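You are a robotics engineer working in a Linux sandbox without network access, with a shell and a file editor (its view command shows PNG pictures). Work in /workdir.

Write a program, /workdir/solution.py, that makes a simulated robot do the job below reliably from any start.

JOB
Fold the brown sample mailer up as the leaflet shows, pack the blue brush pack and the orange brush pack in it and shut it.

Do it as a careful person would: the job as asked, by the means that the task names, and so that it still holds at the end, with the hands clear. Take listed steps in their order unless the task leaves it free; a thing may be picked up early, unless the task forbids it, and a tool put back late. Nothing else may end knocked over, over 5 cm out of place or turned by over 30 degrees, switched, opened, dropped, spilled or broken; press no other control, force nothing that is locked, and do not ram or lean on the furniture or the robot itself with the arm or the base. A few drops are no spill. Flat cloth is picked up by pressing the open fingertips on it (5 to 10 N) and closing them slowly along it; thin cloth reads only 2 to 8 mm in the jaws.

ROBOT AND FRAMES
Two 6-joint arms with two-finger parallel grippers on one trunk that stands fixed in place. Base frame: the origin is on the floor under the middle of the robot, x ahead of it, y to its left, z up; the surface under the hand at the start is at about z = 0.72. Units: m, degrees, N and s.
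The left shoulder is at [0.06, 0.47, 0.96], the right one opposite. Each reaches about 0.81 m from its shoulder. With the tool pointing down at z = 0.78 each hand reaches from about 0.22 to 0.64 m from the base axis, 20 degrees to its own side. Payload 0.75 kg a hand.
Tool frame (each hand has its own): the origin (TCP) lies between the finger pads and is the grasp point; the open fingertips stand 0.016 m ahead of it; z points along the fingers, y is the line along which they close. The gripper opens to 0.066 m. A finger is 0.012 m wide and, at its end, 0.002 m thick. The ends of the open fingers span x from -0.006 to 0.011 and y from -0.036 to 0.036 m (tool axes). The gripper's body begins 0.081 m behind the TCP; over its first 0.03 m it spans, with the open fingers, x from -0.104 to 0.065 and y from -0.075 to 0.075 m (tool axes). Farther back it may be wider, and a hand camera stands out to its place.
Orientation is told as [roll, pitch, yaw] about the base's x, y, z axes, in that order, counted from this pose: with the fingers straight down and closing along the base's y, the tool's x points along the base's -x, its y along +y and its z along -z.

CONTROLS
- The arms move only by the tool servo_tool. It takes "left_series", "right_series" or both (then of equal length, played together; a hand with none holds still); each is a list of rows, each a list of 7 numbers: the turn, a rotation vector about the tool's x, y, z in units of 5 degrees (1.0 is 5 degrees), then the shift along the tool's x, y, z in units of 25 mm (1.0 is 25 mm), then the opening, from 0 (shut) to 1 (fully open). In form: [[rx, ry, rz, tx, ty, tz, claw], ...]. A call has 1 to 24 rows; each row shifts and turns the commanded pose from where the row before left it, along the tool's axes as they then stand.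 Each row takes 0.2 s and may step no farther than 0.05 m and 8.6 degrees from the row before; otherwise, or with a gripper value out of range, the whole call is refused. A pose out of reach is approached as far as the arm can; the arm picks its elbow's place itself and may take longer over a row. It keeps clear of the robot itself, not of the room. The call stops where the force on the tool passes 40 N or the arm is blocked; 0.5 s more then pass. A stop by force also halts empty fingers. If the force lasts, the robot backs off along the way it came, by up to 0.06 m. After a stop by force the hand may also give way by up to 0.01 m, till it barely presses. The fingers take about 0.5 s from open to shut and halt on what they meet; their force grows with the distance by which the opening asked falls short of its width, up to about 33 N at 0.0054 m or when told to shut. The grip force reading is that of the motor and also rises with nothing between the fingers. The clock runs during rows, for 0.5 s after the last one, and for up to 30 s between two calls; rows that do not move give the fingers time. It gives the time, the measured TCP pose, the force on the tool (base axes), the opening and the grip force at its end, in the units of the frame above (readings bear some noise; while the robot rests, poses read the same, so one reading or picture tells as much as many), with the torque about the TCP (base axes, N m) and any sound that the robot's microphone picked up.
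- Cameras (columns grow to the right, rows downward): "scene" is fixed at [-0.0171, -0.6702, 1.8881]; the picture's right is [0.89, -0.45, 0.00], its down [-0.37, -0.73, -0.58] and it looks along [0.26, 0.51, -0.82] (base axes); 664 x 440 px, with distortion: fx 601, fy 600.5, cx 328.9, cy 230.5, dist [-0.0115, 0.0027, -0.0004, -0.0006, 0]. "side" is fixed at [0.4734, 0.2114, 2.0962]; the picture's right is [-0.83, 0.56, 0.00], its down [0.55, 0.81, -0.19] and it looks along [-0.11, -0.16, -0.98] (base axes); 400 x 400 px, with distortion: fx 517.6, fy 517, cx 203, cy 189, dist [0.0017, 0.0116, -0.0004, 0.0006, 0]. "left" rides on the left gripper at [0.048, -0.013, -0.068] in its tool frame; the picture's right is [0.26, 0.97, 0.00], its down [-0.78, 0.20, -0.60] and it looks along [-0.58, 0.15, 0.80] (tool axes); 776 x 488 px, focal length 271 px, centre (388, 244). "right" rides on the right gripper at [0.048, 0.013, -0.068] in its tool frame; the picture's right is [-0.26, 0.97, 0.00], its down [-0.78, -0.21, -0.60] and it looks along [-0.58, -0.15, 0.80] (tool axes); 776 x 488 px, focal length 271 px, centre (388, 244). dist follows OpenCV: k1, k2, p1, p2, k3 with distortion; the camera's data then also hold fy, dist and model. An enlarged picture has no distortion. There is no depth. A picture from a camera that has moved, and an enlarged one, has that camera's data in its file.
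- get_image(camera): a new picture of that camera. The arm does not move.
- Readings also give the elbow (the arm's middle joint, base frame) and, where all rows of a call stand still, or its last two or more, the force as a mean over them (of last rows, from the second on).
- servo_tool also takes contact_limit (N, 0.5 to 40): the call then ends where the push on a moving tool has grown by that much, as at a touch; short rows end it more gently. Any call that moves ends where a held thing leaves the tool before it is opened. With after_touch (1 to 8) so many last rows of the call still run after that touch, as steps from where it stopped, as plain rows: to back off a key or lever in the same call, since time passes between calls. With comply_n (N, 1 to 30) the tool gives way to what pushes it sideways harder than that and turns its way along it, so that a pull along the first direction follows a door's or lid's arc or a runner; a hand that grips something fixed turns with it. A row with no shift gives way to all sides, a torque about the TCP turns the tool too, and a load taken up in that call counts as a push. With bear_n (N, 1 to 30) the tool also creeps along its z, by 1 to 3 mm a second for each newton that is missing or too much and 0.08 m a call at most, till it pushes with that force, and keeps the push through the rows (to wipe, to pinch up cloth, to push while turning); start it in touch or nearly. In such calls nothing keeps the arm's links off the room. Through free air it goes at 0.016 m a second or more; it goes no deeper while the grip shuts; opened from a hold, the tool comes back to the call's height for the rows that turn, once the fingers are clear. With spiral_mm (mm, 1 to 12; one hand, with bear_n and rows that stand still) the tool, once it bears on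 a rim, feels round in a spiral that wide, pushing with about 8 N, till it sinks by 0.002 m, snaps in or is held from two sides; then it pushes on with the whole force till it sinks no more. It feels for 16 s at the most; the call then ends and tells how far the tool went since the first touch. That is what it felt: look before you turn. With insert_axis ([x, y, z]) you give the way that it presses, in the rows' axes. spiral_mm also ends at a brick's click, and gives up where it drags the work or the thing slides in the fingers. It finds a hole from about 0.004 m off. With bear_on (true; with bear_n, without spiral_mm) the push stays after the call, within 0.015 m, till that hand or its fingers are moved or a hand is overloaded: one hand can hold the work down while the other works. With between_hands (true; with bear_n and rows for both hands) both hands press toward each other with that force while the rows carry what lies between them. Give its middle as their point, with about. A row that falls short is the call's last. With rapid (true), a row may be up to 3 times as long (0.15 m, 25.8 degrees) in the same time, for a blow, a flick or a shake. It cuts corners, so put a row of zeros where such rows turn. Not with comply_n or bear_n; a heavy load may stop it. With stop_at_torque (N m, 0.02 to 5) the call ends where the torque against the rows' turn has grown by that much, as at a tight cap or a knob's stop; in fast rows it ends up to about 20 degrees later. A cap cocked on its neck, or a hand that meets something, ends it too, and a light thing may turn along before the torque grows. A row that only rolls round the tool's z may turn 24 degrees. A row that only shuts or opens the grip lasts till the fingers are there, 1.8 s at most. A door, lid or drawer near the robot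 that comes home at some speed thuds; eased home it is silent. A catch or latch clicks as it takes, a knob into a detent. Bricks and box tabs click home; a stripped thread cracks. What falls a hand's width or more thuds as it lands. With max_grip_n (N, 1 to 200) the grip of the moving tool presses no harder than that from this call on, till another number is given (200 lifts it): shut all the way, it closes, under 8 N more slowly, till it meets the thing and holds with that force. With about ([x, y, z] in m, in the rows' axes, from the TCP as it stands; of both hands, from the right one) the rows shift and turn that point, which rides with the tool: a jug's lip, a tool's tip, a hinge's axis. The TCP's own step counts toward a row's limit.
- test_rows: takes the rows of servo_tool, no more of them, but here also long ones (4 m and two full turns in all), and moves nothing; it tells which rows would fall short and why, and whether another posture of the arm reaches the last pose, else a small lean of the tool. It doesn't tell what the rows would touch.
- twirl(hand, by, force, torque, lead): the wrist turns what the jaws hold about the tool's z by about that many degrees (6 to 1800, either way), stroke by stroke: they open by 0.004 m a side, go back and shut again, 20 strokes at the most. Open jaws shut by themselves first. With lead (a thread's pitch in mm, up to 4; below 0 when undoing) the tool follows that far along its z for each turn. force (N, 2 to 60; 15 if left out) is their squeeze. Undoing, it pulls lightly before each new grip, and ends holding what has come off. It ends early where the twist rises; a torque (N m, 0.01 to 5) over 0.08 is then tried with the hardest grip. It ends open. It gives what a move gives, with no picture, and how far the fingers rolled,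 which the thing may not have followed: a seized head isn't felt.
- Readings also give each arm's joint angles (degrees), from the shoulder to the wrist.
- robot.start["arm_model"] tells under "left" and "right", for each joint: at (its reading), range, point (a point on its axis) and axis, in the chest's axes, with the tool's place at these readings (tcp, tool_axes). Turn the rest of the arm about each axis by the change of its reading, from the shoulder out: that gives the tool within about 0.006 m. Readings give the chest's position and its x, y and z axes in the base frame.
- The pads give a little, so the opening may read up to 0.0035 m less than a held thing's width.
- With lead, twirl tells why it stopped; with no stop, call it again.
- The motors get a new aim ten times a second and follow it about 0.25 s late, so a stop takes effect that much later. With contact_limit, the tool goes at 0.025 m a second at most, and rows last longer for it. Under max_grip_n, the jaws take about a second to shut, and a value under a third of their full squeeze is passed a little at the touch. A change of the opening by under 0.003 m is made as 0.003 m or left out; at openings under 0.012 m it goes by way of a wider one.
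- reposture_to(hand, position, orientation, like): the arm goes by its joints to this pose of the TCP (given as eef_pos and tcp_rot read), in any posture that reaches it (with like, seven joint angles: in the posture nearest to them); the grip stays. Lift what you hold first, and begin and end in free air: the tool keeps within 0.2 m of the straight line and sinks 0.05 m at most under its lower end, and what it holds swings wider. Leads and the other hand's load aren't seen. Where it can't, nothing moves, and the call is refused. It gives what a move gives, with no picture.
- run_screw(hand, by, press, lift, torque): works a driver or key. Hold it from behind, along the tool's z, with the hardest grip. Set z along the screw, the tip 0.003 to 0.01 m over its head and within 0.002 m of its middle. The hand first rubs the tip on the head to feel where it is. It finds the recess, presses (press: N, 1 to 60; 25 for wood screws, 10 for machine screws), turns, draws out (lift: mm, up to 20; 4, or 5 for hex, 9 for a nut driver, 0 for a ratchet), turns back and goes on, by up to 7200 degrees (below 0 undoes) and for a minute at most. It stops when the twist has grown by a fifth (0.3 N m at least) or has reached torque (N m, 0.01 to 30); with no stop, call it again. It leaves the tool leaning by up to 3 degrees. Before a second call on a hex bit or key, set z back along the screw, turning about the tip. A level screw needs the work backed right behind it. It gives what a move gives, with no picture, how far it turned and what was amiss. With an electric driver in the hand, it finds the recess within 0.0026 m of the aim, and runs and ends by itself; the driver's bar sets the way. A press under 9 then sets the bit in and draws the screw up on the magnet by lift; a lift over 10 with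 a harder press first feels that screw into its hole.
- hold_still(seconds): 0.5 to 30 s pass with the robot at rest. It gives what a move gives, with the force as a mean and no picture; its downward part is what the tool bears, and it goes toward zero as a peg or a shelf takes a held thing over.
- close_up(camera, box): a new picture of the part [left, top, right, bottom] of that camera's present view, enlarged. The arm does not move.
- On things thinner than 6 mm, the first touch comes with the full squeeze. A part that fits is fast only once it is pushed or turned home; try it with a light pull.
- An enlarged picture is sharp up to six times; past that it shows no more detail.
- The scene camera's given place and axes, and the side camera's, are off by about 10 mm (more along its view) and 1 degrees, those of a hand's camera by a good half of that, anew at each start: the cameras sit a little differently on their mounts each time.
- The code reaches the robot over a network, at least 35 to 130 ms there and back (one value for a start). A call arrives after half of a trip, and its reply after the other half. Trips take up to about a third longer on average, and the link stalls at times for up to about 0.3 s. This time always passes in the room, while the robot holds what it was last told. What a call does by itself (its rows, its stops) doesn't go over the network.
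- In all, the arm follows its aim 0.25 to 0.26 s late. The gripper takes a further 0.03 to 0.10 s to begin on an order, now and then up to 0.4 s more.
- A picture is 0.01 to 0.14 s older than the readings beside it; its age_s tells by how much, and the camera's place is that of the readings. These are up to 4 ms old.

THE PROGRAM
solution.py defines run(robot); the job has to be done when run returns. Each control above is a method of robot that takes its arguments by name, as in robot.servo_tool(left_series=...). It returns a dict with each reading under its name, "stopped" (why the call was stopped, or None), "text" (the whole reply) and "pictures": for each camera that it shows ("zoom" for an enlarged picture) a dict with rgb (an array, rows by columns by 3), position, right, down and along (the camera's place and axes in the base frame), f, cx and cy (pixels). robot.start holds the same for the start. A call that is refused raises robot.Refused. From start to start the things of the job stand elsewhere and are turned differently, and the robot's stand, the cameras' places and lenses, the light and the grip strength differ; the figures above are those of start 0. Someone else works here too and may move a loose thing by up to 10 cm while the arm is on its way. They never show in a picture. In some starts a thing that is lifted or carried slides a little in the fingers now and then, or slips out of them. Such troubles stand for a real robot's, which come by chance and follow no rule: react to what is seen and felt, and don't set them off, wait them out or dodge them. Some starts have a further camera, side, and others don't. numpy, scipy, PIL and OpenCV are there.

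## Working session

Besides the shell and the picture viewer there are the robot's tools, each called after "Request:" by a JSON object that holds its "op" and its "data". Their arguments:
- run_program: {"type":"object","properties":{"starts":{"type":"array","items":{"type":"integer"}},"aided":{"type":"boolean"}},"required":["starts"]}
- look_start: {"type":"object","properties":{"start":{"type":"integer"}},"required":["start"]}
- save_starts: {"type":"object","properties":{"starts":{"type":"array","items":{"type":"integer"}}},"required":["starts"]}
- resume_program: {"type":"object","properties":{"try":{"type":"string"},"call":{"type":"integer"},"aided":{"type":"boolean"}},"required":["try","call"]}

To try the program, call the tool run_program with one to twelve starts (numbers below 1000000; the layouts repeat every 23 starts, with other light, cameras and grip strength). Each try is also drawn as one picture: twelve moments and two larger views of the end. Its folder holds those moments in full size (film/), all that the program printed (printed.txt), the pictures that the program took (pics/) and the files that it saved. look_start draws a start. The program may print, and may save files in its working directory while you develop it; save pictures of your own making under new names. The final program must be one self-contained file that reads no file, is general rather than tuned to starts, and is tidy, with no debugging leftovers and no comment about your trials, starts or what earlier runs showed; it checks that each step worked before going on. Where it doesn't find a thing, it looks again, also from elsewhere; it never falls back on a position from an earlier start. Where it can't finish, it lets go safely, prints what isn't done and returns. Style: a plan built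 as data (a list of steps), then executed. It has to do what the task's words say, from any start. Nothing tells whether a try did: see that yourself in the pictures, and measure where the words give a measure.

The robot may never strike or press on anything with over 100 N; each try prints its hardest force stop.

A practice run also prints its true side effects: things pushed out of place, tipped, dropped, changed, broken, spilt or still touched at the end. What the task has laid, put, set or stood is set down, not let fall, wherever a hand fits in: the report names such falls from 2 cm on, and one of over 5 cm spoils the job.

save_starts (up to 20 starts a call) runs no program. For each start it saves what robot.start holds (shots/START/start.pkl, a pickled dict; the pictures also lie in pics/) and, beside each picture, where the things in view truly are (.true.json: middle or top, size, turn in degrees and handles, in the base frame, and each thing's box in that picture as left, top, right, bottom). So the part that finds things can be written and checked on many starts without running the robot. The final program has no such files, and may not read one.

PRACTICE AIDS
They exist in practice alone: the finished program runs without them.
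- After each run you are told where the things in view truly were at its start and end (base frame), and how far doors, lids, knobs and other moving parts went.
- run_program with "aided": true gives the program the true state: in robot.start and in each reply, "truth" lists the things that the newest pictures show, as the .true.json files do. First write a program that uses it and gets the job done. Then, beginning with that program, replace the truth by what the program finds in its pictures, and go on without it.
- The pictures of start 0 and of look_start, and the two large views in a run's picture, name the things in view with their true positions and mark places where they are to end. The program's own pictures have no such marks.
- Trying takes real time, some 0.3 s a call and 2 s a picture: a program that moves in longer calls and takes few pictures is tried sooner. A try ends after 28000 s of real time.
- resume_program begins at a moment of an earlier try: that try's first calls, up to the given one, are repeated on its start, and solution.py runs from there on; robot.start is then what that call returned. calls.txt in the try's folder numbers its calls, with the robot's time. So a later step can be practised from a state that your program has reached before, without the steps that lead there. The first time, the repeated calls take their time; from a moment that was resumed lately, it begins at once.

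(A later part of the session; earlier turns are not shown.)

```bash
cd /workdir/dev && sed -n 171,330p steps.py
```

```text
        A={name:np.interp(a,[0,50,95,150],[b.ang[name],88,88,73 if name=='back' else 88]),panel:a,'sway':(-10,0,9)}
        return poke(b,point(panel,A,(e*74,s*129,-4.5-gap))+UPWARD*rise,A,[panel])
    way=steer(b,h,[poke(b,np.array([e*80,s*158,48]),{},[panel]),at(start,12,4)]+[at(a) for a in np.linspace(start,157+5*b.attempt,9)]+[at(a) for a in (130,105,86)]+[at(86,14,4),poke(b,np.array([e*15,s*140,55]),{panel:86},[panel])])
    approach(b,rise=60,**{h:way[0]}); b.note('start',h)
    b.move(step=0.012,ang=6,**{h:way[1:11]}); b.note('ear in',h,az=90*s,el=50,half=0.17); b.wait(4)
    b.move(step=0.02,ang=7,**{h:way[11:]}); leave(b,h,rise=55); b.note('ear done',h); b.ang[panel]=90; look(b,h,panel,name)
def chain(h): return [k+h[0].upper() for k in ('outer','top','inner')]
def on_flap(h,r,*angles,X=6): return point(chain(h)[2],dict(zip(chain(h),angles)),(X,SIDE[h]*r,-1.35))
def flap_finger(b,h,which,P,up,w,most=32):
    s=SIDE[h]; return leaned(b,np.array(P,float),np.array([0,s*cos(up),sin(up)]),which*np.array([0,-s*sin(up),cos(up)]),w,dict.fromkeys(chain(h),0),most=most)
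def raise_wall(b,h):
    s=SIDE[h]; g=OTHER[h]; finger=lambda *v:flap_finger(b,h,-1,*v)
    enter=[finger((-24,s*y,z),45,66) for y,z in ((241,13),(208,11))]
    rise=[finger(on_flap(h,r,*A),up,66) for r,A,up in ((172,(12,1,1),42),(168,(30,2,1),38),(170,(50,3,2),32),(174,(72,4,3),28),(180,(90,9,6),26))]
    away=[finger((6,s*y,z),up,66) for y,z,up in ((150,68,26),(215,60,30),(240,75,34))]
    way=steer(b,h,enter+rise+away)
    p,R=b.arm[g].goal; edge=b.c+b.M@[0.0515,0,0]; turn=ex(b.M[:,1]*np.radians(18))
    b.arm[g].bear=np.zeros(3); b.move(**{g:[(edge+turn@(p-edge),turn@R,0)]})
    approach(b,rise=50,back=10,**{h:way[0]}); b.note('before',h)
    b.move(step=0.008,**{h:way[1:2]}); b.note('in',h)
    b.arm[g].bear=np.array([0,0,-10.]); b.move(**{g:[(p,R,0)]})
    b.move(step=0.008,**{h:way[2:7]}); b.note('up',h); b.wait(2); b.move(step=0.016,**{h:way[7:]}); leave(b,h,rise=70); b.note('raised',h); b.ang[chain(h)[0]]=48; look(b,h,chain(h)[0],views=1)
def draw_near(b,h):
    """carry the mailer, its flaps raised, to where both hands reach its side walls well"""
    grips=both_reach(b); last=[wall_jaws(b,OTHER[h],21,-6,8,most=20)]; P=np.vstack([outline(b.ang,0.008),block(np.linspace(-0.05,0.05,11),(-0.096,),(0,))[:,:2]])
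    route=find_place(b,P,(0.34,0.05,4),(0.02,0.04,8),0.14,lambda pose:reaches(b,OTHER[h],last,pose) and grips(pose),0.008); b.arm[h].bear=np.array([0,0,-2.]); carry(b,h,route); bear_down(b,h); look(b,OTHER[h],'back',views=1)
def make_room(b,h):
    """carry the mailer to where the tray is clear of its lid"""
    route=find_place(b,outline(b.ang,0.008),(0.345,0.155,3),(0.02,0.03,6),0.14,both_reach(b),0.008); b.arm[h].bear=np.array([0,0,-2.]); carry(b,h,route)
def fine(b,tag,h):
    n=h[0].upper(); print('   ',tag,b.st(h),*['%s=%.1f'%(k,b.T[LONG[k]]['now']) for k in ('front','back','fear'+n,'bear'+n,'outer'+n,'top'+n,'inner'+n)],'g%.0f'%b.arm[h].grip,b.r.report() if OFFLINE else '')
def square(b,h):
    """push the back wall upright by the lid and let it come back slowly, so that its ears lie low"""
    s=SIDE[h]; start=b.ang['back']+b.ang['lid']
    def at(a,gap=0,out=0): A={'back':min(a-b.ang['lid'],91),'lid':max(a-91,b.ang['lid'])}; return poke(b,point('lid',A,(208,s*(68+out),-3-gap)),A,['lid','tuck','wing'+h[0].upper()])
    way=steer(b,h,[at(start,22,25),at(start,14),at(90),at(99),at(90),at(80),at(80,10,25)],rigid=True)
    approach(b,rise=40,back=20,**{h:way[0]}); b.move(step=0.012,**{h:way[1:4]}); b.note('pushed',h,az=90,el=10); b.wait(1)
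    b.move(step=0.005,**{h:way[4:6]}); b.move(**{h:way[6:]}); leave(b,h,rise=40,back=20); b.ang['back']=84; look(b,h,'back',views=1)
def wall_jaws(b,h,low,lean,width,outer=90,most=36):
    """a station with the outer fingertip on the outer wall and the jaws across the rolled wall"""
    s=SIDE[h]; n=h[0].upper(); P=point('outer'+n,{'outer'+n:outer},(4,s*(92+low),-1.35+min(0,lean)*0.2)); lean+=90-outer
    return leaned(b,P,np.array([0,s*sin(lean),cos(lean)]),np.array([0,s*cos(lean),-sin(lean)]),width,dict.fromkeys(chain(h)+['fear'+n,'bear'+n],0),most=most,step=4,pivot=20)
def wring(b,h):
    """pinch the double wall and lean the hand inward, which shears the inner wall down into its slots"""
    s=SIDE[h]; g=OTHER[h]; b.jaws(h,12); a=b.arm[h]; p,R=a.goal; hold=b.arm[g].goal; y=R[:,1]*np.sign(R[:,1]@b.M[:,1]*s); pivot=p+(y*4-R[:,2]*14)/1000; foot=b.c+b.M[:,1]*s*0.095
    def about(at,t,p,R): turn=ex(b.M[:,0]*s*np.radians(t)); return at+turn@(p-at),turn@R
    for t in (12,18,20):
        leant=about(pivot,t,p-y*(30*sin(max(t-6,0)))/2000,R); options=[about(foot,-tip,*leant) for tip in range(t+1)]
        tip=int(np.argmax(room_near(b,h,*map(np.array,zip(*options)),a.qg)[1][:t+1]>3)); b.jaws(h,0,18)
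        if tip: b.arm[g].bear=np.zeros(3)
        b.move(step=0.004,ang=3,**{h:[(*options[tip],0)]},**{g:[(*about(foot,-tip,*hold),0)]}if tip else{}); fine(b,'wrung %d'%tip,h); b.jaws(h,a.width+6); fine(b,'eased',h)
        if tip: b.arm[g].bear=np.array([0,0,-10.]); b.move(**{h:[(p,R,a.claw)],g:[(*hold,0)]})
        if 'click' in b.heard: break
        b.move(**{h:[(p,R,16)]})
    b.move(**{h:[(p,R,32)]})
def roll_wall(b,h):
    s=SIDE[h]; X=4; n=h[0].upper(); finger=lambda *v:flap_finger(b,h,*v); on=lambda *v:on_flap(h,*v,X=X); outer,top,inner=[b.ang[k] for k in chain(h)]
    if b.ang['back']<83 or b.attempt or not b.latched: square(b,h)
    jaws=lambda *v:wall_jaws(b,h,*v)
    def pinch(T,d,low,outer=90,slack=0):
        top=min(90,0.8*T); y,z=(on(163+d,90,top,T-top)-[0,s*94.6,low])[1:]; return jaws(low,np.degrees(np.arctan2(z,-s*y)),np.hypot(y,z)+slack,outer)
    if top+inner<60:
        enter=[finger(-1,(X,s*250,35),36,32),finger(1,(X,s*205,58),36,32)]+[finger(1,on(r,*A),up,w) for r,A,up,w in ((192,(48,3,2),32,36),(192,(70,6,4),27,42),(192,(88,12,8),22,46))]
        enter+=[pinch(*w) for w in ((45,30,52),(68,31,50),(90,32,44))]
    else: enter=[pinch(105,34,41,a,slack) for a,slack in ((outer-12,26),(outer,16),(72,8))]
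    roll=[pinch(*w) for w in ((105,34,41),(120,37,37),(135,41,31),(148,46,26))]+[jaws(21,-6,w) for w in (28,20,14,8)]
    way=steer(b,h,enter+roll); b.heard=''
    approach(b,rise=70 if top+inner<60 else 30,back=10 if top+inner<60 else 40,**{h:way[0]}); b.note('before',h)
    for part in (way[1:-8],way[-8:-3],way[-3:]): b.move(step=0.008,kw={'max_grip_n':200},**{h:part}); fine(b,'roll',h)
    wring(b,h); leave(b,h,back=50,rise=50); b.note('side done',h,az=200)
    b.ang.update(zip(chain(h),(90,84,96) if 'click' in b.heard else (52,41,68))); look(b,h,*chain(h))
    if b.ang[chain(h)[0]]>82 and b.ang['top'+n]+b.ang['inner'+n]>160: b.latched.add(h)
def find_pack(b,name):
    if OFFLINE: return
    scene_view(b); h='right'; Q=viewpoints(b,h,[np.array(b.T[name]['centre'])],(0.2,0.24,0.28)); Q=Q[gaps(b,h,Q,66)>40]; R=fkv(h,Q)[1]
    travel(b,h,Q[np.argmin(np.abs((Q-b.arm[h].qg)*[2,2,2,1,1,1]).max(1)+300*R[:,2,2])],66); b.wanted=(name,); snap(b,h)
def packed(b,name): X,Y,z=(b.T[name]['centre']-b.c)@b.M*1000; return abs(X)<45 and abs(Y)<40
def pack(b,name,X,lean,tilt=15):
    h='right'; look(b,h,'back','lid',views=1); find_pack(b,name); t=b.T[name]; M=ex([0,0,np.radians(t['yaw']-90)]); c=np.array(t['centre'])-[0,0,0.009]+getattr(b,'gauge',np.zeros(3))*[1,1,0]
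    T=ex([0,-np.radians(lean),0])@ex([-np.radians(tilt),0,0]); grip=np.array([0,-42,7.]); low=(block((-19,19),(-67,67),(0,18))@T.T)[:,2].min()
    ways=[(e,attitude(np.array([0,-sin(t),cos(t)]),np.array([0,m,0.])),t) for e in (M,M@ex([0,0,np.pi])) for t in range(6,55,8) for m in (1,-1)]
    def pick(rise,width): return np.array([c+e@(grip+[0,0,rise]-R@[4,0,16])/1000 for e,R,_ in ways]),np.array([e@R for e,R,_ in ways]),width,{},(),np.array([((t-30)/15)**2 for *_,t in ways])
    def put(X,Y,rise): return np.array([b.c+b.M@(T@(grip-R@[4,0,16])+[X-(T@grip)[0],Y,4-low+rise])/1000 for _,R,_ in ways]),np.array([b.M@T@R for _,R,_ in ways]),42,{},(),0
    aside=put(-20,-250,75); way=steer(b,h,[pick(0,58),pick(50,42),(aside[0],*pick(0,42)[1:5],0),aside,put(X-20,0,85),put(X-4,0,55),put(X,0,0)],rigid=True,turn=180)
    approach(b,rise=60,**{h:way[0]}); b.jaws(h,0,15); b.note('pack gripped',h); OFFLINE or snap(b,h)
    b.move(step=0.02,ang=7,**{h:[(p,R,0,q) for p,R,_,q in way[1:6]]}); b.move(step=0.008,**{h:[way[6][:2]+(0,)]}); b.note('pack down',h,az=-90,el=10)
    b.jaws(h,45); b.move(**{h:[b.here(h,(0,0,25),width=45),b.here(h,(-15,0,90),width=45)]}); b.note('pack in',h,az=180,el=70); b.wanted=(name,); OFFLINE or snap(b,h)
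    t=b.T[name]; print('   pack at',((t['centre']-b.c)@b.M*1000).round(),round(t['yaw']-np.degrees(rv(b.M)[2]))%180,round(t['tilt']))
def beside(b,h,panel,A,P,width,finger,leans,pushed=(),best=0):
    """a station for a hand that comes from the side with its jaws across a panel of the lid"""
    s=SIDE[h]; ways=[(t,m) for t in leans for m in (1,-1)]; Rs,ts=panel_frames(A); turn=Rs[NAMES.index(panel)]
    ws=[b.tip(P,turn@(sin(t),s*cos(t),0),turn@(m*cos(t),-m*s*sin(t),0),width,None if finger is None else turn@(0,0,finger)) for t,m in ways]
    return np.array([w[0] for w in ws]),np.array([w[1] for w in ws]),width,A,pushed,np.array([((t-best)/20)**2 for t,m in ways])
def tuck(b,h):
    s=SIDE[h]; A0={k:b.ang[k] for k in ('back','lid','tuck')}
    def at(a,width=0,Y=60):
        A={**A0,'tuck':a,'lid':np.interp(a-A0['tuck'],[0,30],[A0['lid'],A0['lid']+4])}; st=beside(b,h,'tuck',A,point('tuck',A,(242,s*Y,0)),width,None,range(-16,49,8),best=8)
        return (*st[:3],{**A,'tuck':a+180},(),st[5])
    way=steer(b,h,[at(A0['tuck'],36,100),at(A0['tuck'],36)]+[at(a) for a in np.linspace(A0['tuck'],112,7)[1:]]+[at(66),at(66,30),at(66,30,100)],rigid=True)
    approach(b,rise=30,back=20,**{h:way[0]}); b.move(**{h:way[1:2]}); b.jaws(h,0,30); b.note('flap gripped',h,az=200)
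    b.move(step=0.008,ang=6,**{h:way[2:8]}); b.note('flap folded',h,az=200); b.wait(3); b.move(ang=6,**{h:way[8:]}); leave(b,h,rise=30,back=20); b.note('flap done',h); b.ang['tuck']=65; look(b,h,'tuck','lid',views=1)
def wing(b,h):
    s=SIDE[h]; name='wing'+h[0].upper(); A0={k:b.ang[k] for k in ('back','lid')}; start=b.ang[name]
    def at(a,width=66,gap=0,out=0,give=0):
        A={**A0,name:a,'lid':A0['lid']+give}; P=point(name,A,(172,s*(124+out),-2.5-gap)); st=beside(b,h,'lid',A,P,width,1,range(-8,41,8),[name],best=16); return st
    push=[at(a,give=np.interp(a,[start,start+20,70,110],[0,6,6,0])) for a in np.linspace(start,128,7)]
    way=steer(b,h,[at(start,gap=16,out=30),at(start,gap=14)]+push+[at(160,19.5-2*b.attempt),at(120),at(90),at(90,gap=25)],rigid=True)
    approach(b,rise=30,back=20,**{h:way[0]}); b.move(step=0.01,**{h:way[1:9]}); b.note('wing in',h,az=90*s,el=60); b.move(step=0.005,kw={'max_grip_n':200},**{h:way[9:10]}); b.note('wing over',h,az=90*s,el=60); b.wait(3)
    b.move(step=0.015,**{h:way[10:]}); leave(b,h,rise=30,back=40); b.note('wing done',h); b.ang[name]=92; look(b,h,name,'lid',views=1)
def shut(b,h):
    s=SIDE[h]; L0,F0=b.ang['lid'],b.ang['tuck']; d=32
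    def vee(L,F,gap=0,width=None,roll=0,Y=45):
        A={'back':b.ang['back'],'lid':L+90-b.ang['back'],'tuck':F}; rear,front=point('lid',A,(214.1-d,s*Y,-1.35)),point('tuck',A,(214.1+d,s*Y,-1.35))
        across=ex([0,np.radians(roll),0])@unit(rear-front); up=np.cross(across,[0,1.,0])
        return leaned(b,rear+up*gap,unit(up+[0,s,0]),across,np.linalg.norm(rear-front) if width is None else width,A,['lid','tuck'],most=40,scale=30)
    L0+=b.ang['back']-90; fold=[vee(L,np.interp(L,[L0,max(44,L0+1)],[F0,114])) for L in np.linspace(L0,66,8)]
    way=steer(b,h,[vee(L0,F0,25,66),vee(L0,F0,3,66)]+fold+[vee(68,100,0,50,10),vee(76,96,0,66,25),vee(84,92,0,66,36),vee(90,90,0,66,45)])
    approach(b,rise=30,back=20,**{h:way[0]}); b.move(**{h:way[1:3]}); b.note('vee',h,az=90*s,el=5)
    for i,k in ((3,6),(6,8),(8,10),(10,12),(12,14)): b.move(step=0.007,kw={'max_grip_n':200},**{h:way[i:k]}); b.note('shut%d'%k,h,az=-90*s,el=5)
    b.press(tries=2,**{h:(0,0,-6)}); b.note('pressed',h); b.wait(5); leave(b,h,rise=60); b.note('shut',h,az=200); b.ang.update(lid=90,tuck=90); look(b,h,'lid','tuck'); b.note('later',h)
def back_off(b):
    """open both hands, lift them clear and look again"""
    for h in HANDS:
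        a=b.arm[h]; a.goal=a.pose; a.qg=a.q.copy(); a.cmd=a.rp,a.rR; a.qc=a.q.copy(); a.bear=np.zeros(3)
    for h in sorted(HANDS,key=lambda h:h==b.holder):
        for act in (lambda:b.jaws(h,min(66,b.arm[h].width+24)),lambda:b.move(**{h:[b.here(h,back=40)]}),lambda:b.move(**{h:[b.here(h,(0,0,60))]}),lambda:home(b,h)):
            try: act()
            except Short as why: print('   backing off:',why)
    b.holder=None
Step=namedtuple('Step','what act args holder hinges done tries',defaults=((),None,3))
def past(**angles): return lambda b:all(b.ang[k]>a for k,a in angles.items())
def side_steps(h):
    g=OTHER[h]; n=h[0].upper()
    return [Step('raise the %s outer wall'%h,raise_wall,(h,),g,chain(h),past(**{'outer'+n:32}))]+[Step('draw the mailer near',draw_near,(g,),g,())]*(h=='right')+[Step('roll the %s wall in'%h,roll_wall,(h,),g,chain(h),lambda b:h in b.latched)]
def ear_steps(h): return [Step('turn the %s %s ear in'%(h,wall),ear,(h,wall),OTHER[h],[wall[0]+'ear'+h[0].upper()],past(**{wall[0]+'ear'+h[0].upper():85})) for wall in ('back','front')]
STEPS=[Step('find the mailer',survey,(),None),Step('fold the front wall up',front_wall,(),None,['front'],past(front=70)),
 Step('lift a back ear',lift_ear,(),'pin',['bearL'],past(bearL=14)),Step('raise the back wall',raise_back,(),'pin',['back','bearL'],past(back=35)),Step('crease the back wall',press_back,(),'pin',['back'],past(back=72)),
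 Step('bring the mailer near',bring_near,(),None),*ear_steps('right'),*ear_steps('left'),*side_steps('left'),*side_steps('right'),Step('make room for packing',make_room,('left',),'left',()),
 *[Step('pack the '+name,pack,(name,*place),None,(),lambda b,name=name:packed(b,name)) for name,place in zip(PACKS,((22,30),(-14,10)))],
 Step('fold the tuck flap',tuck,('right',),'left',['tuck'],past(tuck=50)),Step('fold the right wing',wing,('right',),'left',['wingR'],past(wingR=86)),Step('fold the left wing',wing,('left',),'right',['wingL'],past(wingL=86)),
 Step('shut the lid',shut,('left',),None,['lid','tuck'],past(lid=82,tuck=75))]
def attempt(b,step):
    """do one step till its check is met"""
    for b.attempt in range(step.tries):
        try:
            hold_by(b,step.holder); step.act(b,*step.args)
            if step.done is None or step.done(b): return True
            print('   not yet:',step.what)
        except Short as why:
            print('   Short',why,[(f.name,f.lineno) for f in __import__('traceback').extract_tb(why.__traceback__)][1:]); b.note('stopped',*HANDS,az=200); back_off(b); look(b,'left',*step.hinges)
            if step.done and step.done(b): return True
    return False
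```

```bash
cd /workdir/dev && cat drv.py f.sh all.sh lg.sh ed.py data.py t22.py t24.py flt.py; wc -l sim.py; grep -n "def \|class " sim.py
```

```text
import sys,os,traceback
import sim
for _f in ('lib0','kin','model','motion','plan','see','look','fit','track','packs','steps'): exec(compile(open(f'/workdir/dev/{_f}.py').read(),_f,'exec'))
OFFLINE=True
if os.environ.get('X'): exec(compile(open('/workdir/dev/'+os.environ['X']+'.py').read(),'x','exec'))
n,a,z=map(int,sys.argv[1:4]); kw=eval('dict(%s)'%(sys.argv[4] if len(sys.argv)>4 else ''))
r=sim.Robot(n,**kw); b=Rig(r); os.makedirs('/tmp/ck',exist_ok=True)
if a:
    st,d=pickle.load(open(f'/tmp/ck/{n}_{a}.pkl','rb')); r.restore(st); b.__dict__.update(d)
try:
    for i in range(a,min(z,len(STEPS))):
        print('==',i,STEPS[i].what,'t=%.0f calls=%d'%(r.d.time,r.calls)); assert attempt(b,STEPS[i]),'gave up'
        pickle.dump((r.state(),{k:v for k,v in b.__dict__.items() if k!='r'}),open(f'/tmp/ck/{n}_{i+1}.pkl','wb'))
except Exception: print(traceback.format_exc(limit=-4)); b.note('fail',*HANDS,az=200)
if r.frames: r.frames=r.frames[-16:]; r.sheet()
#!/bin/bash
# f.sh layout from to : run offline, condensed
python3 drv.py $1 $2 $3 "mu_f=0.9,mu_c=0.7,mu_t=0.8" > /tmp/o$1.txt 2>&1; grep -v "travel" /tmp/o$1.txt | sed 's/[LR].tip[pm]>front:[0-9]* *//g' | cut -c1-${W:-200}
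#!/bin/bash
# all.sh from to "grep pattern" kw layouts...
a=$1; z=$2; pat=$3; kw=$4; shift 4; mkdir -p /tmp/out
printf '%s\n' "$@" | OMP_NUM_THREADS=1 xargs -P${P:-2} -I{} sh -c "python3 drv.py {} $a $z '$kw' > /tmp/out/{}.txt 2>&1"
for n in "$@"; do
 if grep -qE "^fail" /tmp/out/$n.txt; then echo "$n: $(grep '^==' /tmp/out/$n.txt | tail -1 | cut -d' ' -f2-5) $(grep -E '^(Short|Runt|.*Error)' /tmp/out/$n.txt | tail -1 | cut -c1-90) $(grep -oE 'File "steps", line [0-9]+' /tmp/out/$n.txt | tail -1| cut -d' ' -f4)"; fi
 grep -E "^($pat)" /tmp/out/$n.txt | sed "s/^/$n: /;s/F\[[^]]*\]//" | cut -c1-${W:-130}; done; echo finished
#!/bin/bash
# lg.sh run start from to
awk -v a=$3 -v z=$4 '/^== /{on=($2>=a&&$2<z)} on' /workdir/runs/$1_start$2/log.txt | grep -v "stops so far" | grep -Ev "${V:-travel|steer}" | sed 's/; the commanded pose is now the measured one//;s/the force on the tool passed its limit at//;s/(the readings are from after the stop)//' | cut -c1-${W:-150}
import re
def edit(f,*pairs):
    s=open(f).read()
    for a,b in pairs:
        assert s.count(a)==1,(f,a,s.count(a)); s=s.replace(a,b)
    open(f,'w').write(s)
def cut(f,start,end,new=''):
    s=open(f).read(); i=s.index(start); k=s.index(end,i) if end else len(s); open(f,'w').write(s[:i]+new+s[k:])
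import sys,os,glob,time
for _f in ('lib0','kin','model','motion','plan','see','look','fit','track','packs','steps'): exec(compile(open(f'/workdir/dev/{_f}.py').read(),_f,'exec'))
def records(d):
    ks=sorted(glob.glob(d+'/k*.pkl')); ps=[p for p in sorted(glob.glob(d+'/pics/*.png'),key=lambda p:int(os.path.basename(p).split('_')[0])) if not os.path.basename(p).startswith('000')]
    out=[]
    for k,p in zip(ks,ps):
        k=pickle.load(open(k,'rb')); assert k['cam'] in p,(k['cam'],p); k['file']=p; out.append(k)
    return out
def truth_state(k):
    m=k['T']['']; g=k['gauge'] if k['gauge'] is not None else np.zeros(3)
    return np.r_[(np.array(m['centre'][:2])+g[:2])*1000,(m['yaw']+90+g[2]+180)%360-180,[k['T'][LONG[n]]['now'] if LONG[n] in k['T'] else 0 for n in HINGES]]
def view_of(k):
    v=View(dict(rgb=np.array(Image.open(k['file']).convert('RGB')),f=k['f'],cx=k['centre'][0],cy=k['centre'][1]),k['R'],k['p']); arms={}
    for h,d in k['arms'].items(): a=Arm(h); a.__dict__.update(d); arms[h]=a
    h=k['cam']
    if h=='scene':
        for a in arms.values():
            for P in arm_parts(a): v.fill(v.blind,P,6)
        cast=v.cast()
    else:
        for P in arm_parts(arms[h])[:4]+arm_parts(arms[OTHER[h]]): v.fill(v.blind,P,4)
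        cast=arms[h].cast
    v.sort_colours(np.array([0.05,0.1]) if cast is None else cast); v.arms=arms; v.cam=h
    return v
exec(open('t21.py').read().split("if __name__")[0])
if os.environ.get('X'): exec(open(os.environ['X']+'.py').read())
def looks(d):
    out=[]
    for k in records(d):
        if k['tag']==0 or k['cam']=='scene' or (k['wanted'] and 'pack' in k['wanted'][0]): continue
        if out and out[-1][-1]['cam']==k['cam'] and out[-1][-1]['wanted']==k['wanted'] and k['call']-out[-1][-1]['call']<6 and len(out[-1])<2: out[-1].append(k)
        else: out.append([k])
    return out
def expected(tag,w,two):
    if tag==1: return {'front':80 if two else 24} if w else {}
    if tag==2: return {'bearL':24}
    if tag==3: return dict(back=52,bearL=12)
    if tag==4: return dict(back=82,bearL=0,bearR=-4)
    if w==('back',) and tag in(11,14): return dict(back=84)
    if w==('back','bearR'): return dict(front=88)
    if w==('back',): return dict(front=88)
    if w==('front',): return dict(front=84)
    if 'ear' in w[0]: return {w[0]:91}
    if len(w)==3: return dict(zip(w,(90,82,98)))
    if 'outer' in w[0]: return {w[0]:47}
    if w==('tuck','lid'): return dict(tuck=63)
    if 'wing' in w[0]: return {w[0]:92}
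    if w==('lid','tuck'): return dict(lid=90,tuck=90)
    return {}
SP={n:3 for n in HINGES}; SP.update(back=7,front=4,bearL=5,bearR=5)
rng=np.random.default_rng(0); show=os.environ.get('S','').split(); ims=[]
for d in sys.argv[1:]:
    L=looks(glob.glob(f'/workdir/runs/*{d}')[0]); prev=None
    for ks in L:
        k=ks[-1]; t=truth_state(k); w=k['wanted']
        if prev is None: prev=np.r_[t[:3],np.zeros(16)]
        x0=prev.copy(); prev=t
        if np.linalg.norm(t[:2]-x0[:2])>18: x0[:3]=t[:3]+rng.normal(0,1,3)*[5,4,2]
        old=x0.copy()
        for n,a in expected(k['tag'],w,len(ks)>1).items(): x0[3+HINGES.index(n)]=a
        name=os.path.basename(k['file'])[:3]
        if show and name not in show: continue
        t0=time.time(); vs=[view_of(k) for k in ks]; F=Fit(vs,x0,np.r_[6,6,3,[10 if n in w else SP[n] for n in HINGES]]); x=F.solve(w,[old]); e=x[:19]-t; M=ex([0,0,t[2]*RAD])[:2,:2]; e[:2]=e[:2]@M
        bad=[(n,v) for n,v in zip(HINGES,e[3:]) if n in w or abs(v)>4]
        print(d[-2:],name,'s%d'%k['tag'],len(ks),'pose',e[:3].round(1),' '.join('%s %.0f%+.1f(%.1f)'%(n,t[3+HINGES.index(n)],v,1/F.known[3+HINGES.index(n)]) for n,v in bad),'| tilt %.1f/%d hit %.2f/%d %.1fs'%(np.hypot(*x[19:21]),k['T']['']['tilt'],F.hits.mean(),len(F.hits),time.time()-t0),flush=True)
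        if show:
            F.place(x); ims+=[overlay(v,x[:19],1.3) for v in vs]
if ims:
    ims+=[ims[0]*0]*(len(ims)%2); Image.fromarray(np.vstack([np.hstack(ims[i:i+2]) for i in range(0,len(ims),2)])).save('/workdir/pics/m.png')
exec(open('data.py').read())
class B: 
    def note(s,t): s.t=t
b=B()
for d in [d for d in sorted(glob.glob('/workdir/runs/056_*')) if d[-2:] not in('29','40')]:
    for k in records(d):
        if k['tag'] not in(16,17) or k['cam']!='right' or not 'pack' in k['wanted'][0] or 30<k['arms']['right']['width']<40: continue
        v=view_of(k); pose,b.ang=unpack(truth_state(k)); set_pose(b,pose); out=''; t0=time.time()
        for n in PACKS:
            t=k['T'][n]; b.t=''; p=fit_pack(b,[v],n)
            out+=' | %s %s '%(n[0],b.t[-4:])+('none' if p is None else '%s yaw %.1f tilt %.0f/%d %d'%(((p.centre-t['centre']-k['gauge']*[1,1,0])*1000).round(0),(np.degrees(np.arctan2(p.axes[1,1],p.axes[0,1]))-t['yaw']-k['gauge'][2]+90)%180-90,np.degrees(np.arccos(p.axes[2,2])),t['tilt'],p.half[0]))
        if k['arms']['right']['width']>60:
            pose,m,sh=tray_in(v); t=k['T']['black sample tray']; out+=' | tray %s %.0f %.2f %.2f'%(((pose[:2]-t['centre'][:2])*1000).round(),(np.degrees(pose[2])-t['yaw']+90)%180-90,m,sh)
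        print(d[-2:],k['file'][-13:-10],out,'%.1fs'%(time.time()-t0))
import sys,re,numpy as np
P=[]
for l in sys.stdin:
    p=np.array(re.search(r'pose \[(.*?)\]',l)[1].split(),float); e=[(n,float(v)) for n,v in re.findall(r'(\w+) -?\d+([+-][\d.]+)\(',l) if n[:3] not in('top','inn')]; hit=float(re.search(r'hit ([\d.]+|nan)',l)[1]); P.append(p)
    if abs(p[:2]).max()>3.5 or abs(p[2])>1.6 or any(abs(v)>4 for n,v in e) or hit<0.85: print(l.rstrip()[:170])
print(len(P),np.mean(P,0).round(2),np.std(P,0).round(2))
182 sim.py
12:def V(a): return ' '.join('%.6f'%x for x in np.ravel(a))
13:def build(lay,mu_t,mu_f,mu_c):
15:    def panel(n):
58:class Robot:
59:    class Refused(Exception): pass
60:    def __init__(s,n,err=0,seed=0,mu_t=0.5,mu_f=0.5,mu_c=0.5):
71:    def state(s): return copy.deepcopy(({k:v for k,v in s.__dict__.items() if k not in('m','d','frames','start','gname')},s.d.qpos.copy(),s.d.qvel.copy(),s.d.time))
72:    def restore(s,st): st[0].pop('gname',0); s.__dict__.update(copy.deepcopy(st[0])); s.d.qpos[:]=st[1]; s.d.qvel[:]=st[2]; s.d.time=st[3]; s.wait(0.1); s.start=s.reply(None)
73:    def wait(s,T):
95:    def scan(s):
107:    def report(s):
109:    def truth(s):
114:    def reply(s,stop):
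121:    def solve(s,h,p,R,like=None):
130:    def servo_tool(s,left_series=None,right_series=None,max_grip_n=None,**kw):
151:    def reposture_to(s,hand,position,orientation,like=None):
155:    def hold_still(s,seconds): s.wait(seconds); return s.reply(None)
156:    def faces(s):
163:    def view(s,tag,az=200,el=35,half=0.2,at=(0,0,60),size=380):
178:    def sheet(s,cols=4):
```

```bash
cd /workdir/dev && cat sim.py; ls /workdir/runs | tail -20; ls /tmp/ck | head -30; ls /tmp/ck | wc -l
```

```text
"""My own rough model of the cell, built from measurements; used to check motions before trying them."""
import sys,time,copy,mujoco
for _f in ('lib0','kin','model'): exec(open(f'/workdir/dev/{_f}.py').read())
from scipy.spatial import ConvexHull
LAY=json.load(open('/workdir/dev/lay.json'))
SIM_KP=np.array([2.7,4.8,4.5,1.5,2.8,0.5]); SIM_SAG=np.array([0,0.2,0.13,0.3,0.3,0]); SIM_PLAY=np.array([0.19,0.45,0.1,0.22,0.27,0.22]); SIM_PL=np.array([0,0.1,0.1,0,0,0])
LONG={'front':'front wall','back':'back wall','lid':'lid','tuck':'tuck flap'}
for n,s in (('L','left'),('R','right')):
    for k,v in dict(fear='front ear',bear='back ear',wing='lid wing',outer='outer wall',top='wall top',inner='inner wall').items(): LONG[k+n]=s+' '+v
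HLEN=dict(front=180,back=180,lid=164,tuck=157,fear=58,bear=58,wing=91,outer=106,top=97,inner=97)
EAR='ear'
def V(a): return ' '.join('%.6f'%x for x in np.ravel(a))
def build(lay,mu_t,mu_f,mu_c):
    mesh=[]; 
    def panel(n):
        par,h,ax,o=PANELS[n]; o=np.array(o,float)
        if n.startswith('inner'): o=np.array([p for p in o if abs(p[1])<226]); o[:,1]=np.clip(o[:,1],-224.2,224.2)
        o=o[ConvexHull(o).vertices]; area=ConvexHull(o).volume*1e-6
        v=np.array([(*p,z) for p in o for z in (-1.35,1.35)])/1000; mesh.append(f'<mesh name="{n}" vertex="{V(v)}"/>')
        g=f'<geom name="{n}" type="mesh" mesh="{n}" mass="{area*0.7}" friction="{mu_c}" rgba=".7 .5 .3 1"/>'
        if n=='front':
            g=''
            for k,o in enumerate(([(-51.5,90),(-113.9,90),(-113.9,11.5),(-105,7),(-51.5,7)],[(-51.5,-90),(-113.9,-90),(-113.9,-11.5),(-105,-7),(-51.5,-7)],[(-51.5,7),(-104.5,7),(-104.5,-7),(-51.5,-7)])):
                v=np.array([(*p,z) for p in o for z in (-1.35,1.35)])/1000; mesh.append(f'<mesh name="front{k}" vertex="{V(v)}"/>'); g+=f'<geom name="front{k}" type="mesh" mesh="front{k}" mass="{ConvexHull(o).volume*0.7e-6}" friction="{mu_c}" rgba=".7 .5 .3 1"/>'
        if n=='floor': g=''.join(f'<geom name="floor{i}" type="box" pos="{x} {y} 0" size="{a} {b} .00135" mass="{4*a*b*0.7}" friction="{mu_c}" rgba=".7 .5 .3 1"/>' for i,(x,y,a,b) in enumerate([(0,0,.0109,.0848),(.0312,0,.0203,.0933),(-.0312,0,.0203,.0933),(0,.0915,.0109,.0018),(0,-.0915,.0109,.0018)]))
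        if n.startswith('inner'): g+=f'<geom name="tab{n[-1]}" type="box" pos="0 {np.sign(o[0,1])*.2245} 0" size=".009 .0025 .0012" mass="1e-4" friction="{mu_c}" rgba=".7 .3 .3 1"/>'
        kids=''.join(panel(m) for m in NAMES if PANELS[m][0]==n)
        if par is None:
            x,y,a=lay['m']; return f'<body name="floor" pos="{x} {y} .72135" euler="0 0 {a}"><freejoint name="floor"/>{g}{kids}</body>'
        k=0.16*(HLEN[n.rstrip('LR')]/106)**0.5
        return f'<body name="{n}"><joint name="{n}" pos="{h[0]/1000} {h[1]/1000} 0" axis="{ax[0]} {ax[1]} 0" stiffness="{k}" damping="{k*0.03}" armature="4e-5" frictionloss="0.005" solreffriction=".004 1" solimpfriction=".99 .999 .001" range="{-0.15 if n in ("lid","tuck") else -1.0} {2.5 if n in ('front','back') else 2.9}" solreflimit=".005 1" solimplimit=".99 .999 .001"/>{g}{kids}</body>'
    blank=panel('floor')
    for sg,nm in ((1,'p'),(-1,'m')):
        v=[(x,sg*y,z) for z,xs,ys in ((16,(-1,9),(0,2)),(-4,(-9,16),(0,10.6))) for x in xs for y in ys]; mesh.append(f'<mesh name="tip{nm}" vertex="{V(np.array(v)/1000)}"/>')
        v=[(x,sg*y,z) for z,xs,ys in ((-4,(-9,16),(1,10.6)),(-40,(-24,30),(4.4,26)),(-50,(-28,34),(5,26)),(-70,(-28,34),(6.7,26))) for x in xs for y in ys]; mesh.append(f'<mesh name="fin{nm}" vertex="{V(np.array(v)/1000)}"/>')
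    arms=''; act=''; eq=''; exc=''
    for h,sg in (('left',1),('right',-1)):
        J=lambda i,ax:f'<joint name="{h}{i}" axis="{ax}" armature="{0.25 if i<3 else 0.04}" solreffriction=".004 1" solimpfriction=".999 .9999 .001" frictionloss="0.1"/>'
        C=f'contype="{2 if sg>0 else 4}" conaffinity="{5 if sg>0 else 3}" friction="{mu_f}" rgba="{".3 .3 .5 1" if sg>0 else ".3 .5 .3 1"}" density="300" priority="1" solref=".004 1" solimp=".99 .998 .001"'
        fing=''.join(f'<body name="{h}f{nm}" gravcomp="1"><joint name="{h}f{nm}" type="slide" axis="0 {s} 0" range="0 .033" armature="0.5" damping="1"/><geom name="{h}.tip{nm}" type="mesh" mesh="tip{nm}" {C}/><geom name="{h}.fin{nm}" type="mesh" mesh="fin{nm}" {C}/></body>' for s,nm in ((1,'p'),(-1,'m')))
        arms+=f'''<body name="{h}0" pos=".06 {.47*sg} .96" gravcomp="1">{J(0,f"0 0 {-sg}")}<inertial pos="0 0 0" mass=".5" diaginertia=".01 .01 .01"/>
<body gravcomp="1">{J(1,"0 1 0")}<geom name="{h}.upper" type="box" pos="0 0 .15" size=".02 .04 .15" {C}/><body pos=".06 0 .3" gravcomp="1">{J(2,"0 1 0")}<geom name="{h}.fore" type="box" pos="0 0 .1" size=".025 .04 .1" {C}/>
<body pos="0 0 .3" gravcomp="1">{J(3,f"0 0 {-sg}")}<geom name="{h}.fore2" type="box" pos="0 0 -.04" size=".025 .04 .06" {C}/><body gravcomp="1">{J(4,"0 1 0")}<geom name="{h}.wrist" type="box" pos="0 0 .035" size=".03 .04 .04" {C}/>
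<body name="{h}" pos="0 0 {HAND}" gravcomp="1">{J(5,f"0 0 {-sg}")}<geom name="{h}.rail" type="box" pos="0 0 -.085" size=".03 .076 .015" {C}/><geom name="{h}.motor" type="box" pos="0 0 -.115" size=".03 .035 .015" {C}/>
<geom name="{h}.cam" type="box" pos=".048 {-sg*0.013} -.0835" size=".018 .014 .012" {C}/><geom name="{h}.mount" type="box" pos="-.067 0 -.108" size=".037 .024 .027" {C}/>{fing}</body></body></body></body></body></body>'''
        for i in range(6): act+=f'<position name="{h}{i}" joint="{h}{i}" kp="{SIM_KP[i]*57.3}" kv="{SIM_KP[i]*57.3*0.08}"/>'
        act+=f'<position name="{h}g" joint="{h}fp" kp="24000" kv="300" forcerange="-66 66"/>'
        eq+=f'<joint joint1="{h}fp" joint2="{h}fm" solref=".004 1" solimp=".99 .999 .001"/>'; exc+=f'<exclude body1="{h}fp" body2="{h}fm"/>'
    P=S_POINT[:,:2]@ex([0,0,lay['m'][2]])[:2,:2].T+lay['m'][:2]; lo,hi=P[:,0].min()-0.012,P[:,0].max()+0.025
    x,y,a=lay['tray']
    things=f'<body name="tray" pos="{x} {y} .722" euler="0 0 {np.radians(a)}"><freejoint/><geom name="tray" type="box" size=".085 .095 .002" mass=".12" rgba=".15 .15 .15 1"/>'
    things+=''.join(f'<geom name="tray.{i}" type="box" pos="{p}" size="{s}" mass=".005" rgba=".15 .15 .15 1"/>' for i,(p,s) in enumerate((('.083 0 .004','.002 .095 .002'),('-.083 0 .004','.002 .095 .002'),('0 .093 .004','.085 .002 .002'),('0 -.093 .004','.085 .002 .002'))))+'</body>'
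    for (x,y,a),n,c in zip(lay['packs'],('blue','orange'),('.2 .3 .8 1','.9 .4 .1 1')): things+=f'<body name="{n}" pos="{x} {y} .733" euler="0 0 {np.radians(a)}"><freejoint/><geom name="{n}" type="box" size=".0675 .019 .009" mass=".03" rgba="{c}"/></body>'
    return f'''<mujoco><compiler angle="radian" autolimits="true"/><option timestep="0.002" integrator="implicitfast" cone="elliptic" impratio="10" iterations="30" noslip_iterations="3" tolerance="1e-7"><flag multiccd="enable"/></option>
<default><geom solref=".006 1" solimp=".95 .99 .001" friction="{mu_c}"/></default><asset>{"".join(mesh)}</asset><worldbody>
<geom name="table" type="plane" pos="{lo+.4} .1 .72" size=".4 .8 .002" friction="{mu_t}" rgba=".75 .75 .75 1"/><geom name="platform" type="box" pos="0.04 0 .70" size=".12 .6 .133" rgba=".4 .4 .4 1"/>
<geom name="leaflet" type="box" pos="{hi+.047} .15 .865" euler="0 .3 0" size=".002 .25 .15" rgba="1 1 .9 1"/>{blank}{things}{arms}</worldbody><actuator>{act}</actuator><equality>{eq}</equality><contact>{exc}</contact></mujoco>'''
class Robot:
    class Refused(Exception): pass
    def __init__(s,n,err=0,seed=0,mu_t=0.5,mu_f=0.5,mu_c=0.5):
        s.m=m=mujoco.MjModel.from_xml_string(build(LAY[n],mu_t,mu_f,mu_c)); s.d=d=mujoco.MjData(m); rng=np.random.default_rng(seed)
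        s.hq=np.array([m.joint(k).qposadr[0] for k in HINGES]); s.set=np.zeros(len(HINGES)); s.latched=set(); s.worked=np.zeros(len(HINGES)); s.hj=np.array([m.joint(k).id for k in HINGES]); s.k0=m.jnt_stiffness[s.hj].copy()
        s.qi={h:np.array([m.joint(h+str(i)).qposadr[0] for i in range(6)]) for h in ('left','right')}; s.vi={h:np.array([m.joint(h+str(i)).dofadr[0] for i in range(6)]) for h in s.qi}
        s.ai={h:m.actuator(h+'0').id for h in s.qi}; s.bias={h:rng.normal(0,1,6)*err*np.array([.08,.08,.08,.2,.2,.4]) for h in s.qi}
        s.cmd={'left':(np.array([.33,.12,1.04]),R0),'right':(np.array([.39,-.25,1.04]),R0)}; s.aim={}; s.now={}; s.claw={}; s.jaw={}; s.hits={}; s.label=''; s.calls=0; s.frames=[]
        for h in s.qi:
            s.aim[h]=ik(h,*s.cmd[h]); s.now[h]=s.aim[h].copy(); d.qpos[s.qi[h]]=np.radians(s.aim[h]+s.bias[h]); s.claw[h]=1; s.jaw[h]=0.033
            for k in 'pm': d.qpos[m.joint(h+'f'+k).qposadr[0]]=0.033
        s.gname=[m.geom(i).name.replace('front0','front').replace('front1','front').replace('front2','front').rstrip('01234') for i in range(m.ngeom)]; s.maxgrip={h:200 for h in s.qi}
        s.wait(0.5); d.time=0; s.start=s.reply(None)
    def state(s): return copy.deepcopy(({k:v for k,v in s.__dict__.items() if k not in('m','d','frames','start','gname')},s.d.qpos.copy(),s.d.qvel.copy(),s.d.time))
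    def restore(s,st): st[0].pop('gname',0); s.__dict__.update(copy.deepcopy(st[0])); s.d.qpos[:]=st[1]; s.d.qvel[:]=st[2]; s.d.time=st[3]; s.wait(0.1); s.start=s.reply(None)
    def wait(s,T):
        m,d=s.m,s.d
        for _ in range(int(round(T/0.1))):
            ff={}
            for h in s.qi:
                g=gravity(h,s.now[h]); ff[h]=SIM_SAG*g+np.array([0,0.15,-0.1,0,0,0])+s.bias[h]; m.dof_frictionloss[s.vi[h]]=SIM_KP*(SIM_PLAY+SIM_PL*abs(g))
                F=min(45,s.maxgrip[h]); m.actuator_forcerange[s.ai[h]+6]=(-F,66)
            for k in range(5):
                for h in s.qi:
                    s.now[h]+=(s.aim[h]-s.now[h])*0.16; d.ctrl[s.ai[h]:s.ai[h]+6]=np.radians(s.now[h]+ff[h])
                    v=0.0013 if s.maxgrip[h]>100 else 0.0006
                    s.jaw[h]+=np.clip((s.claw[h]*0.033 if s.claw[h]>0.001 else -0.003)-s.jaw[h],-v,v); d.ctrl[s.ai[h]+6]=s.jaw[h]
                th=np.degrees(d.qpos[s.hq]); e=th-s.set
                up=0.52*th-4.5; dn=th+np.maximum(8,0.3*s.set+8)
                s.set=np.where(e>0,np.maximum(s.set,up),np.minimum(s.set,dn)); s.set+=np.where(e>0,np.maximum(0.585*th-3-s.set,0),0)*0.02/1.3
                s.worked=np.maximum(s.worked,th); m.jnt_stiffness[s.hj]=s.k0*(0.5+1.25*np.exp(-s.worked/30)); m.dof_frictionloss[m.jnt_dofadr[s.hj]]=s.k0*0.5*0.08
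                for n in 'LR':
                    i=[HINGES.index(k+n) for k in ('outer','top','inner')]
                    if n not in s.latched and th[i[0]]>84 and th[i].sum()>266 and th[i[1:]].sum()>174 and th[i[1]]>76: s.latched.add(n); s.sound='heard: click'
                    if n in s.latched: s.set[i]=(92,92,92)
                m.qpos_spring[s.hq]=np.radians(s.set); mujoco.mj_step(m,d,10)
            s.scan()
    def scan(s):
        f=np.zeros(6); s.F={h:np.zeros(3) for h in s.qi}; tot={}
        for i,(a,b) in enumerate(s.d.contact.geom):
            A,B=s.gname[a],s.gname[b]; arm=[x.split('.')[0] in s.qi for x in (A,B)]
            if not any(arm) and not any(x.startswith(('tray','leaflet','platform')) for x in (A,B)): continue
            mujoco.mj_contactForce(s.m,s.d,i,f); F=s.d.contact.frame[i].reshape(3,3).T@f[:3]
            if arm[0]: s.F[A.split('.')[0]]-=F
            if arm[1]: s.F[B.split('.')[0]]+=F
            if not any(arm) and {A.split('.')[0],B.split('.')[0]}<={'tray','table','blue','orange'}: continue
            k=tuple(x for x in ((A,B) if arm[0] else (B,A))); tot[k]=tot.get(k,0)+f[0]
        for k,v in tot.items(): s.hits[k]=max(s.hits.get(k,0),v)
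        s.touch=tot
    def report(s):
        t=' '.join('%s>%s:%.0f'%(a.replace('left','L').replace('right','R'),b,v) for (a,b),v in s.hits.items() if v>0.15); s.hits={}; return t
    def truth(s):
        d=s.d; out=[]
        for n,nm,off in (('floor','brown sample mailer',-90),('blue','blue brush pack',0),('orange','orange brush pack',0),('tray','black sample tray',0)):
            b=d.body(n); R=b.xmat.reshape(3,3); out.append(dict(name=nm,centre=b.xpos.tolist(),yaw=np.degrees(np.arctan2(R[1,0],R[0,0]))+off,tilt=np.degrees(np.arccos(min(1,R[2,2])))))
        return out+[dict(name='brown sample mailer '+LONG[n],now=a) for n,a in zip(HINGES,np.degrees(d.qpos[s.hq]))]
    def reply(s,stop):
        r=dict(stopped=stop,text='stopped: '+stop if stop else '',clock=s.d.time,truth=s.truth(),pictures={}); r['text']+=s.__dict__.pop('sound',''); s.calls+=1
        if not r['text']: r['text']='clock'
        for h in s.qi:
            q=np.degrees(s.d.qpos[s.qi[h]])-s.bias[h]; p,R=fk(h,q)
            r.update({h+'_eef_pos':p.tolist(),h+'_tcp_rot':R2rpy(R).tolist(),h+'_wrist_force':s.F[h].tolist(),h+'_wrist_torque':[0,0,0],h+'_grip_width':max(0,2*s.d.qpos[s.m.joint(h+'fp').qposadr[0]]),h+'_gripper_force':max(0,-s.d.actuator_force[s.ai[h]+6]/2),h+'_joint angles':[*q[:2],0,*q[2:]]})
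        return r
    def solve(s,h,p,R,like=None):
        Q=[ik(h,p,R,f) for f in (False,True)]; near=s.aim[h] if like is None else np.delete(like,2)
        if Q[0] is None: raise RuntimeError(h+' out of reach')
        q=min(Q,key=lambda q:np.abs(q-near).sum())
        if abs(q[4])<0.05: q[5]+=q[3]-near[3]; q[3]=near[3]
        if (q<[-175,-104,2,-175,-105,-175]).any() or (q>[175,70,178,175,126,175]).any(): raise RuntimeError(f'{h} joint limit {q.round()}')
        B=p+np.array([(x,y,-70) for x in (-30,30) for y in (-76,76)]+[(66,0,-72),(-104,0,-110)])@R.T/1000
        if np.maximum(B[:,0]-0.174,B[:,2]-0.85).min()<0: raise RuntimeError(f'{h} meets the body')
        return q
    def servo_tool(s,left_series=None,right_series=None,max_grip_n=None,**kw):
        ser={h:v for h,v in (('left',left_series),('right',right_series)) if v}; n=len(next(iter(ser.values()))); assert n<=24 and not kw,kw
        for h in ser:
            if max_grip_n: s.maxgrip[h]=max_grip_n
        for i in range(n):
            to={}; T=2; dc=False
            for h,v in ser.items():
                r=np.array(v[i]); p,R=s.cmd[h]
                if np.linalg.norm(r[:3])*5>8.6 or np.linalg.norm(r[3:6])>2 or not 0<=r[6]<=1: raise s.Refused(f'row {r}')
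                s.cmd[h]=(p+R@r[3:6]*0.025,R@ex(np.radians(r[:3]*5))); to[h]=(s.aim[h],s.solve(h,*s.cmd[h])); T=max(T,int(np.ceil(abs(to[h][1]-to[h][0]).max()/9)))
                if abs(to[h][1]-to[h][0]).max()>60: raise RuntimeError(f'{h} joint jump {to[h]}')
                if not r[:6].any() and abs(r[6]-s.claw[h])>0.05: T=max(T,12 if s.maxgrip[h]<100 else 6)
                s.claw[h]=r[6]
            for k in range(T):
                for h,(a,b) in to.items(): s.aim[h]=a+(b-a)*(k+1)/T
                s.wait(0.1)
                big=max(np.linalg.norm(s.F[h]) for h in ser)>40; over=big and getattr(s,'big',False); s.big=big
                if over:
                    for h in ser: s.aim[h]=np.degrees(s.d.qpos[s.qi[h]])-s.bias[h]; s.cmd[h]=fk(h,s.aim[h])
                    s.wait(0.5); return s.reply('force')
        s.wait(0.5); return s.reply(None)
    def reposture_to(s,hand,position,orientation,like=None):
        s.cmd[hand]=(np.array(position),rpy2R(orientation)); a,b=s.aim[hand],s.solve(hand,*s.cmd[hand],like); T=int(abs(b-a).max()/6)+3
        for k in range(T): s.aim[hand]=a+(b-a)*(k+1)/T; s.wait(0.1)
        s.wait(0.5); return s.reply(None)
    def hold_still(s,seconds): s.wait(seconds); return s.reply(None)
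    def faces(s):
        m,d=s.m,s.d; out=[]
        for i in range(m.ngeom):
            if m.geom_type[i]==7: k=m.geom_dataid[i]; v=m.mesh_vert[m.mesh_vertadr[k]:m.mesh_vertadr[k]+m.mesh_vertnum[k]]
            else: v=np.array([(x,y,z) for x in(-1,1) for y in(-1,1) for z in(-1,1)])*m.geom_size[i]-[0,0,.002*(m.geom_type[i]==0)]
            out.append((s.gname[i],v@d.geom_xmat[i].reshape(3,3).T+d.geom_xpos[i],m.geom_rgba[i,:3]))
        return out
    def view(s,tag,az=200,el=35,half=0.2,at=(0,0,60),size=380):
        R=s.d.body('floor').xmat.reshape(3,3); M=ex([0,0,np.arctan2(R[1,0],R[0,0])]); c=s.d.body('floor').xpos+M@np.array(at)/1000
        az,el=np.radians([az,el]); e=M@np.array([np.cos(az)*np.cos(el),np.sin(az)*np.cos(el),np.sin(el)]); u=M@np.array([-np.sin(az),np.cos(az),0]); w=np.cross(e,u)
        im=np.full((size,size,3),255,np.uint8); zb=np.full((size,size),-9.); Y,X=np.mgrid[:size,:size]; k=size/2/half
        for n,v,col in s.faces():
            if n in('platform','leaflet') and el<1 or n.endswith('upper'): continue
            q=np.stack([(v-c)@u*k+size/2,-(v-c)@w*k+size/2,(v-c)@e],1); H=ConvexHull(v)
            for eq in np.unique(H.equations.round(5),axis=0):
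                if eq[:3]@e<=0.01: continue
                p=q[abs(v@eq[:3]+eq[3])<3e-5]
                if len(p)<3: continue
                poly=cv2.convexHull(np.round(p[:,:2]*16).astype(np.int32)); mk=np.zeros((size,size),np.uint8); cv2.fillConvexPoly(mk,poly,1,shift=4); cv2.polylines(mk,[poly],True,2,1,shift=4)
                nu,nw,ne=eq[:3]@u,eq[:3]@w,eq[:3]@e; i=np.nonzero(mk); z=np.clip(p[0,2]-((X[i]-p[0,0])*nu-(Y[i]-p[0,1])*nw)/k/ne,p[:,2].min(),p[:,2].max()); ok=z>zb[i]; j=(i[0][ok],i[1][ok])
                zb[j]=z[ok]; im[j]=np.clip(col*255*(0.8+0.4*eq[:3]@unit([-.4,.3,.85])),0,255)*np.where(mk[j]==2,0.6,1)[:,None]
        cv2.putText(im,tag,(3,14),0,0.45,(200,0,0),1); s.frames.append(im)
    def sheet(s,cols=4):
        f=s.frames+[s.frames[0]*0]*(-len(s.frames)%cols)
        Image.fromarray(np.vstack([np.hstack(f[i:i+cols]) for i in range(0,len(f),cols)])).save('/workdir/pics/m.png')
if __name__=='__main__':
    r=Robot(12); t=time.time(); r.wait(5); print(time.time()-t,r.d.ncon,r.report()); r.view('a',half=.4); r.view('b',az=180,el=89,half=.4); r.sheet(2)
046_start12
046_start2
046_start21
047_start12
048_start12
049_start12
050_start12
051_start12
052_start12
053_start12
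054_start12
055_start12
056_start23
056_start25
056_start27
056_start29
056_start31
056_start34
056_start40
056_start45
0_1.pkl
0_10.pkl
0_11.pkl
0_12.pkl
0_13.pkl
0_14.pkl
0_15.pkl
0_16.pkl
0_17.pkl
0_18.pkl
0_19.pkl
0_2.pkl
0_20.pkl
0_21.pkl
0_22.pkl
0_3.pkl
0_4.pkl
0_5.pkl
0_6.pkl
0_7.pkl
0_8.pkl
0_9.pkl
10_1.pkl
10_10.pkl
10_11.pkl
10_12.pkl
10_13.pkl
10_14.pkl
10_15.pkl
10_16.pkl
511
```

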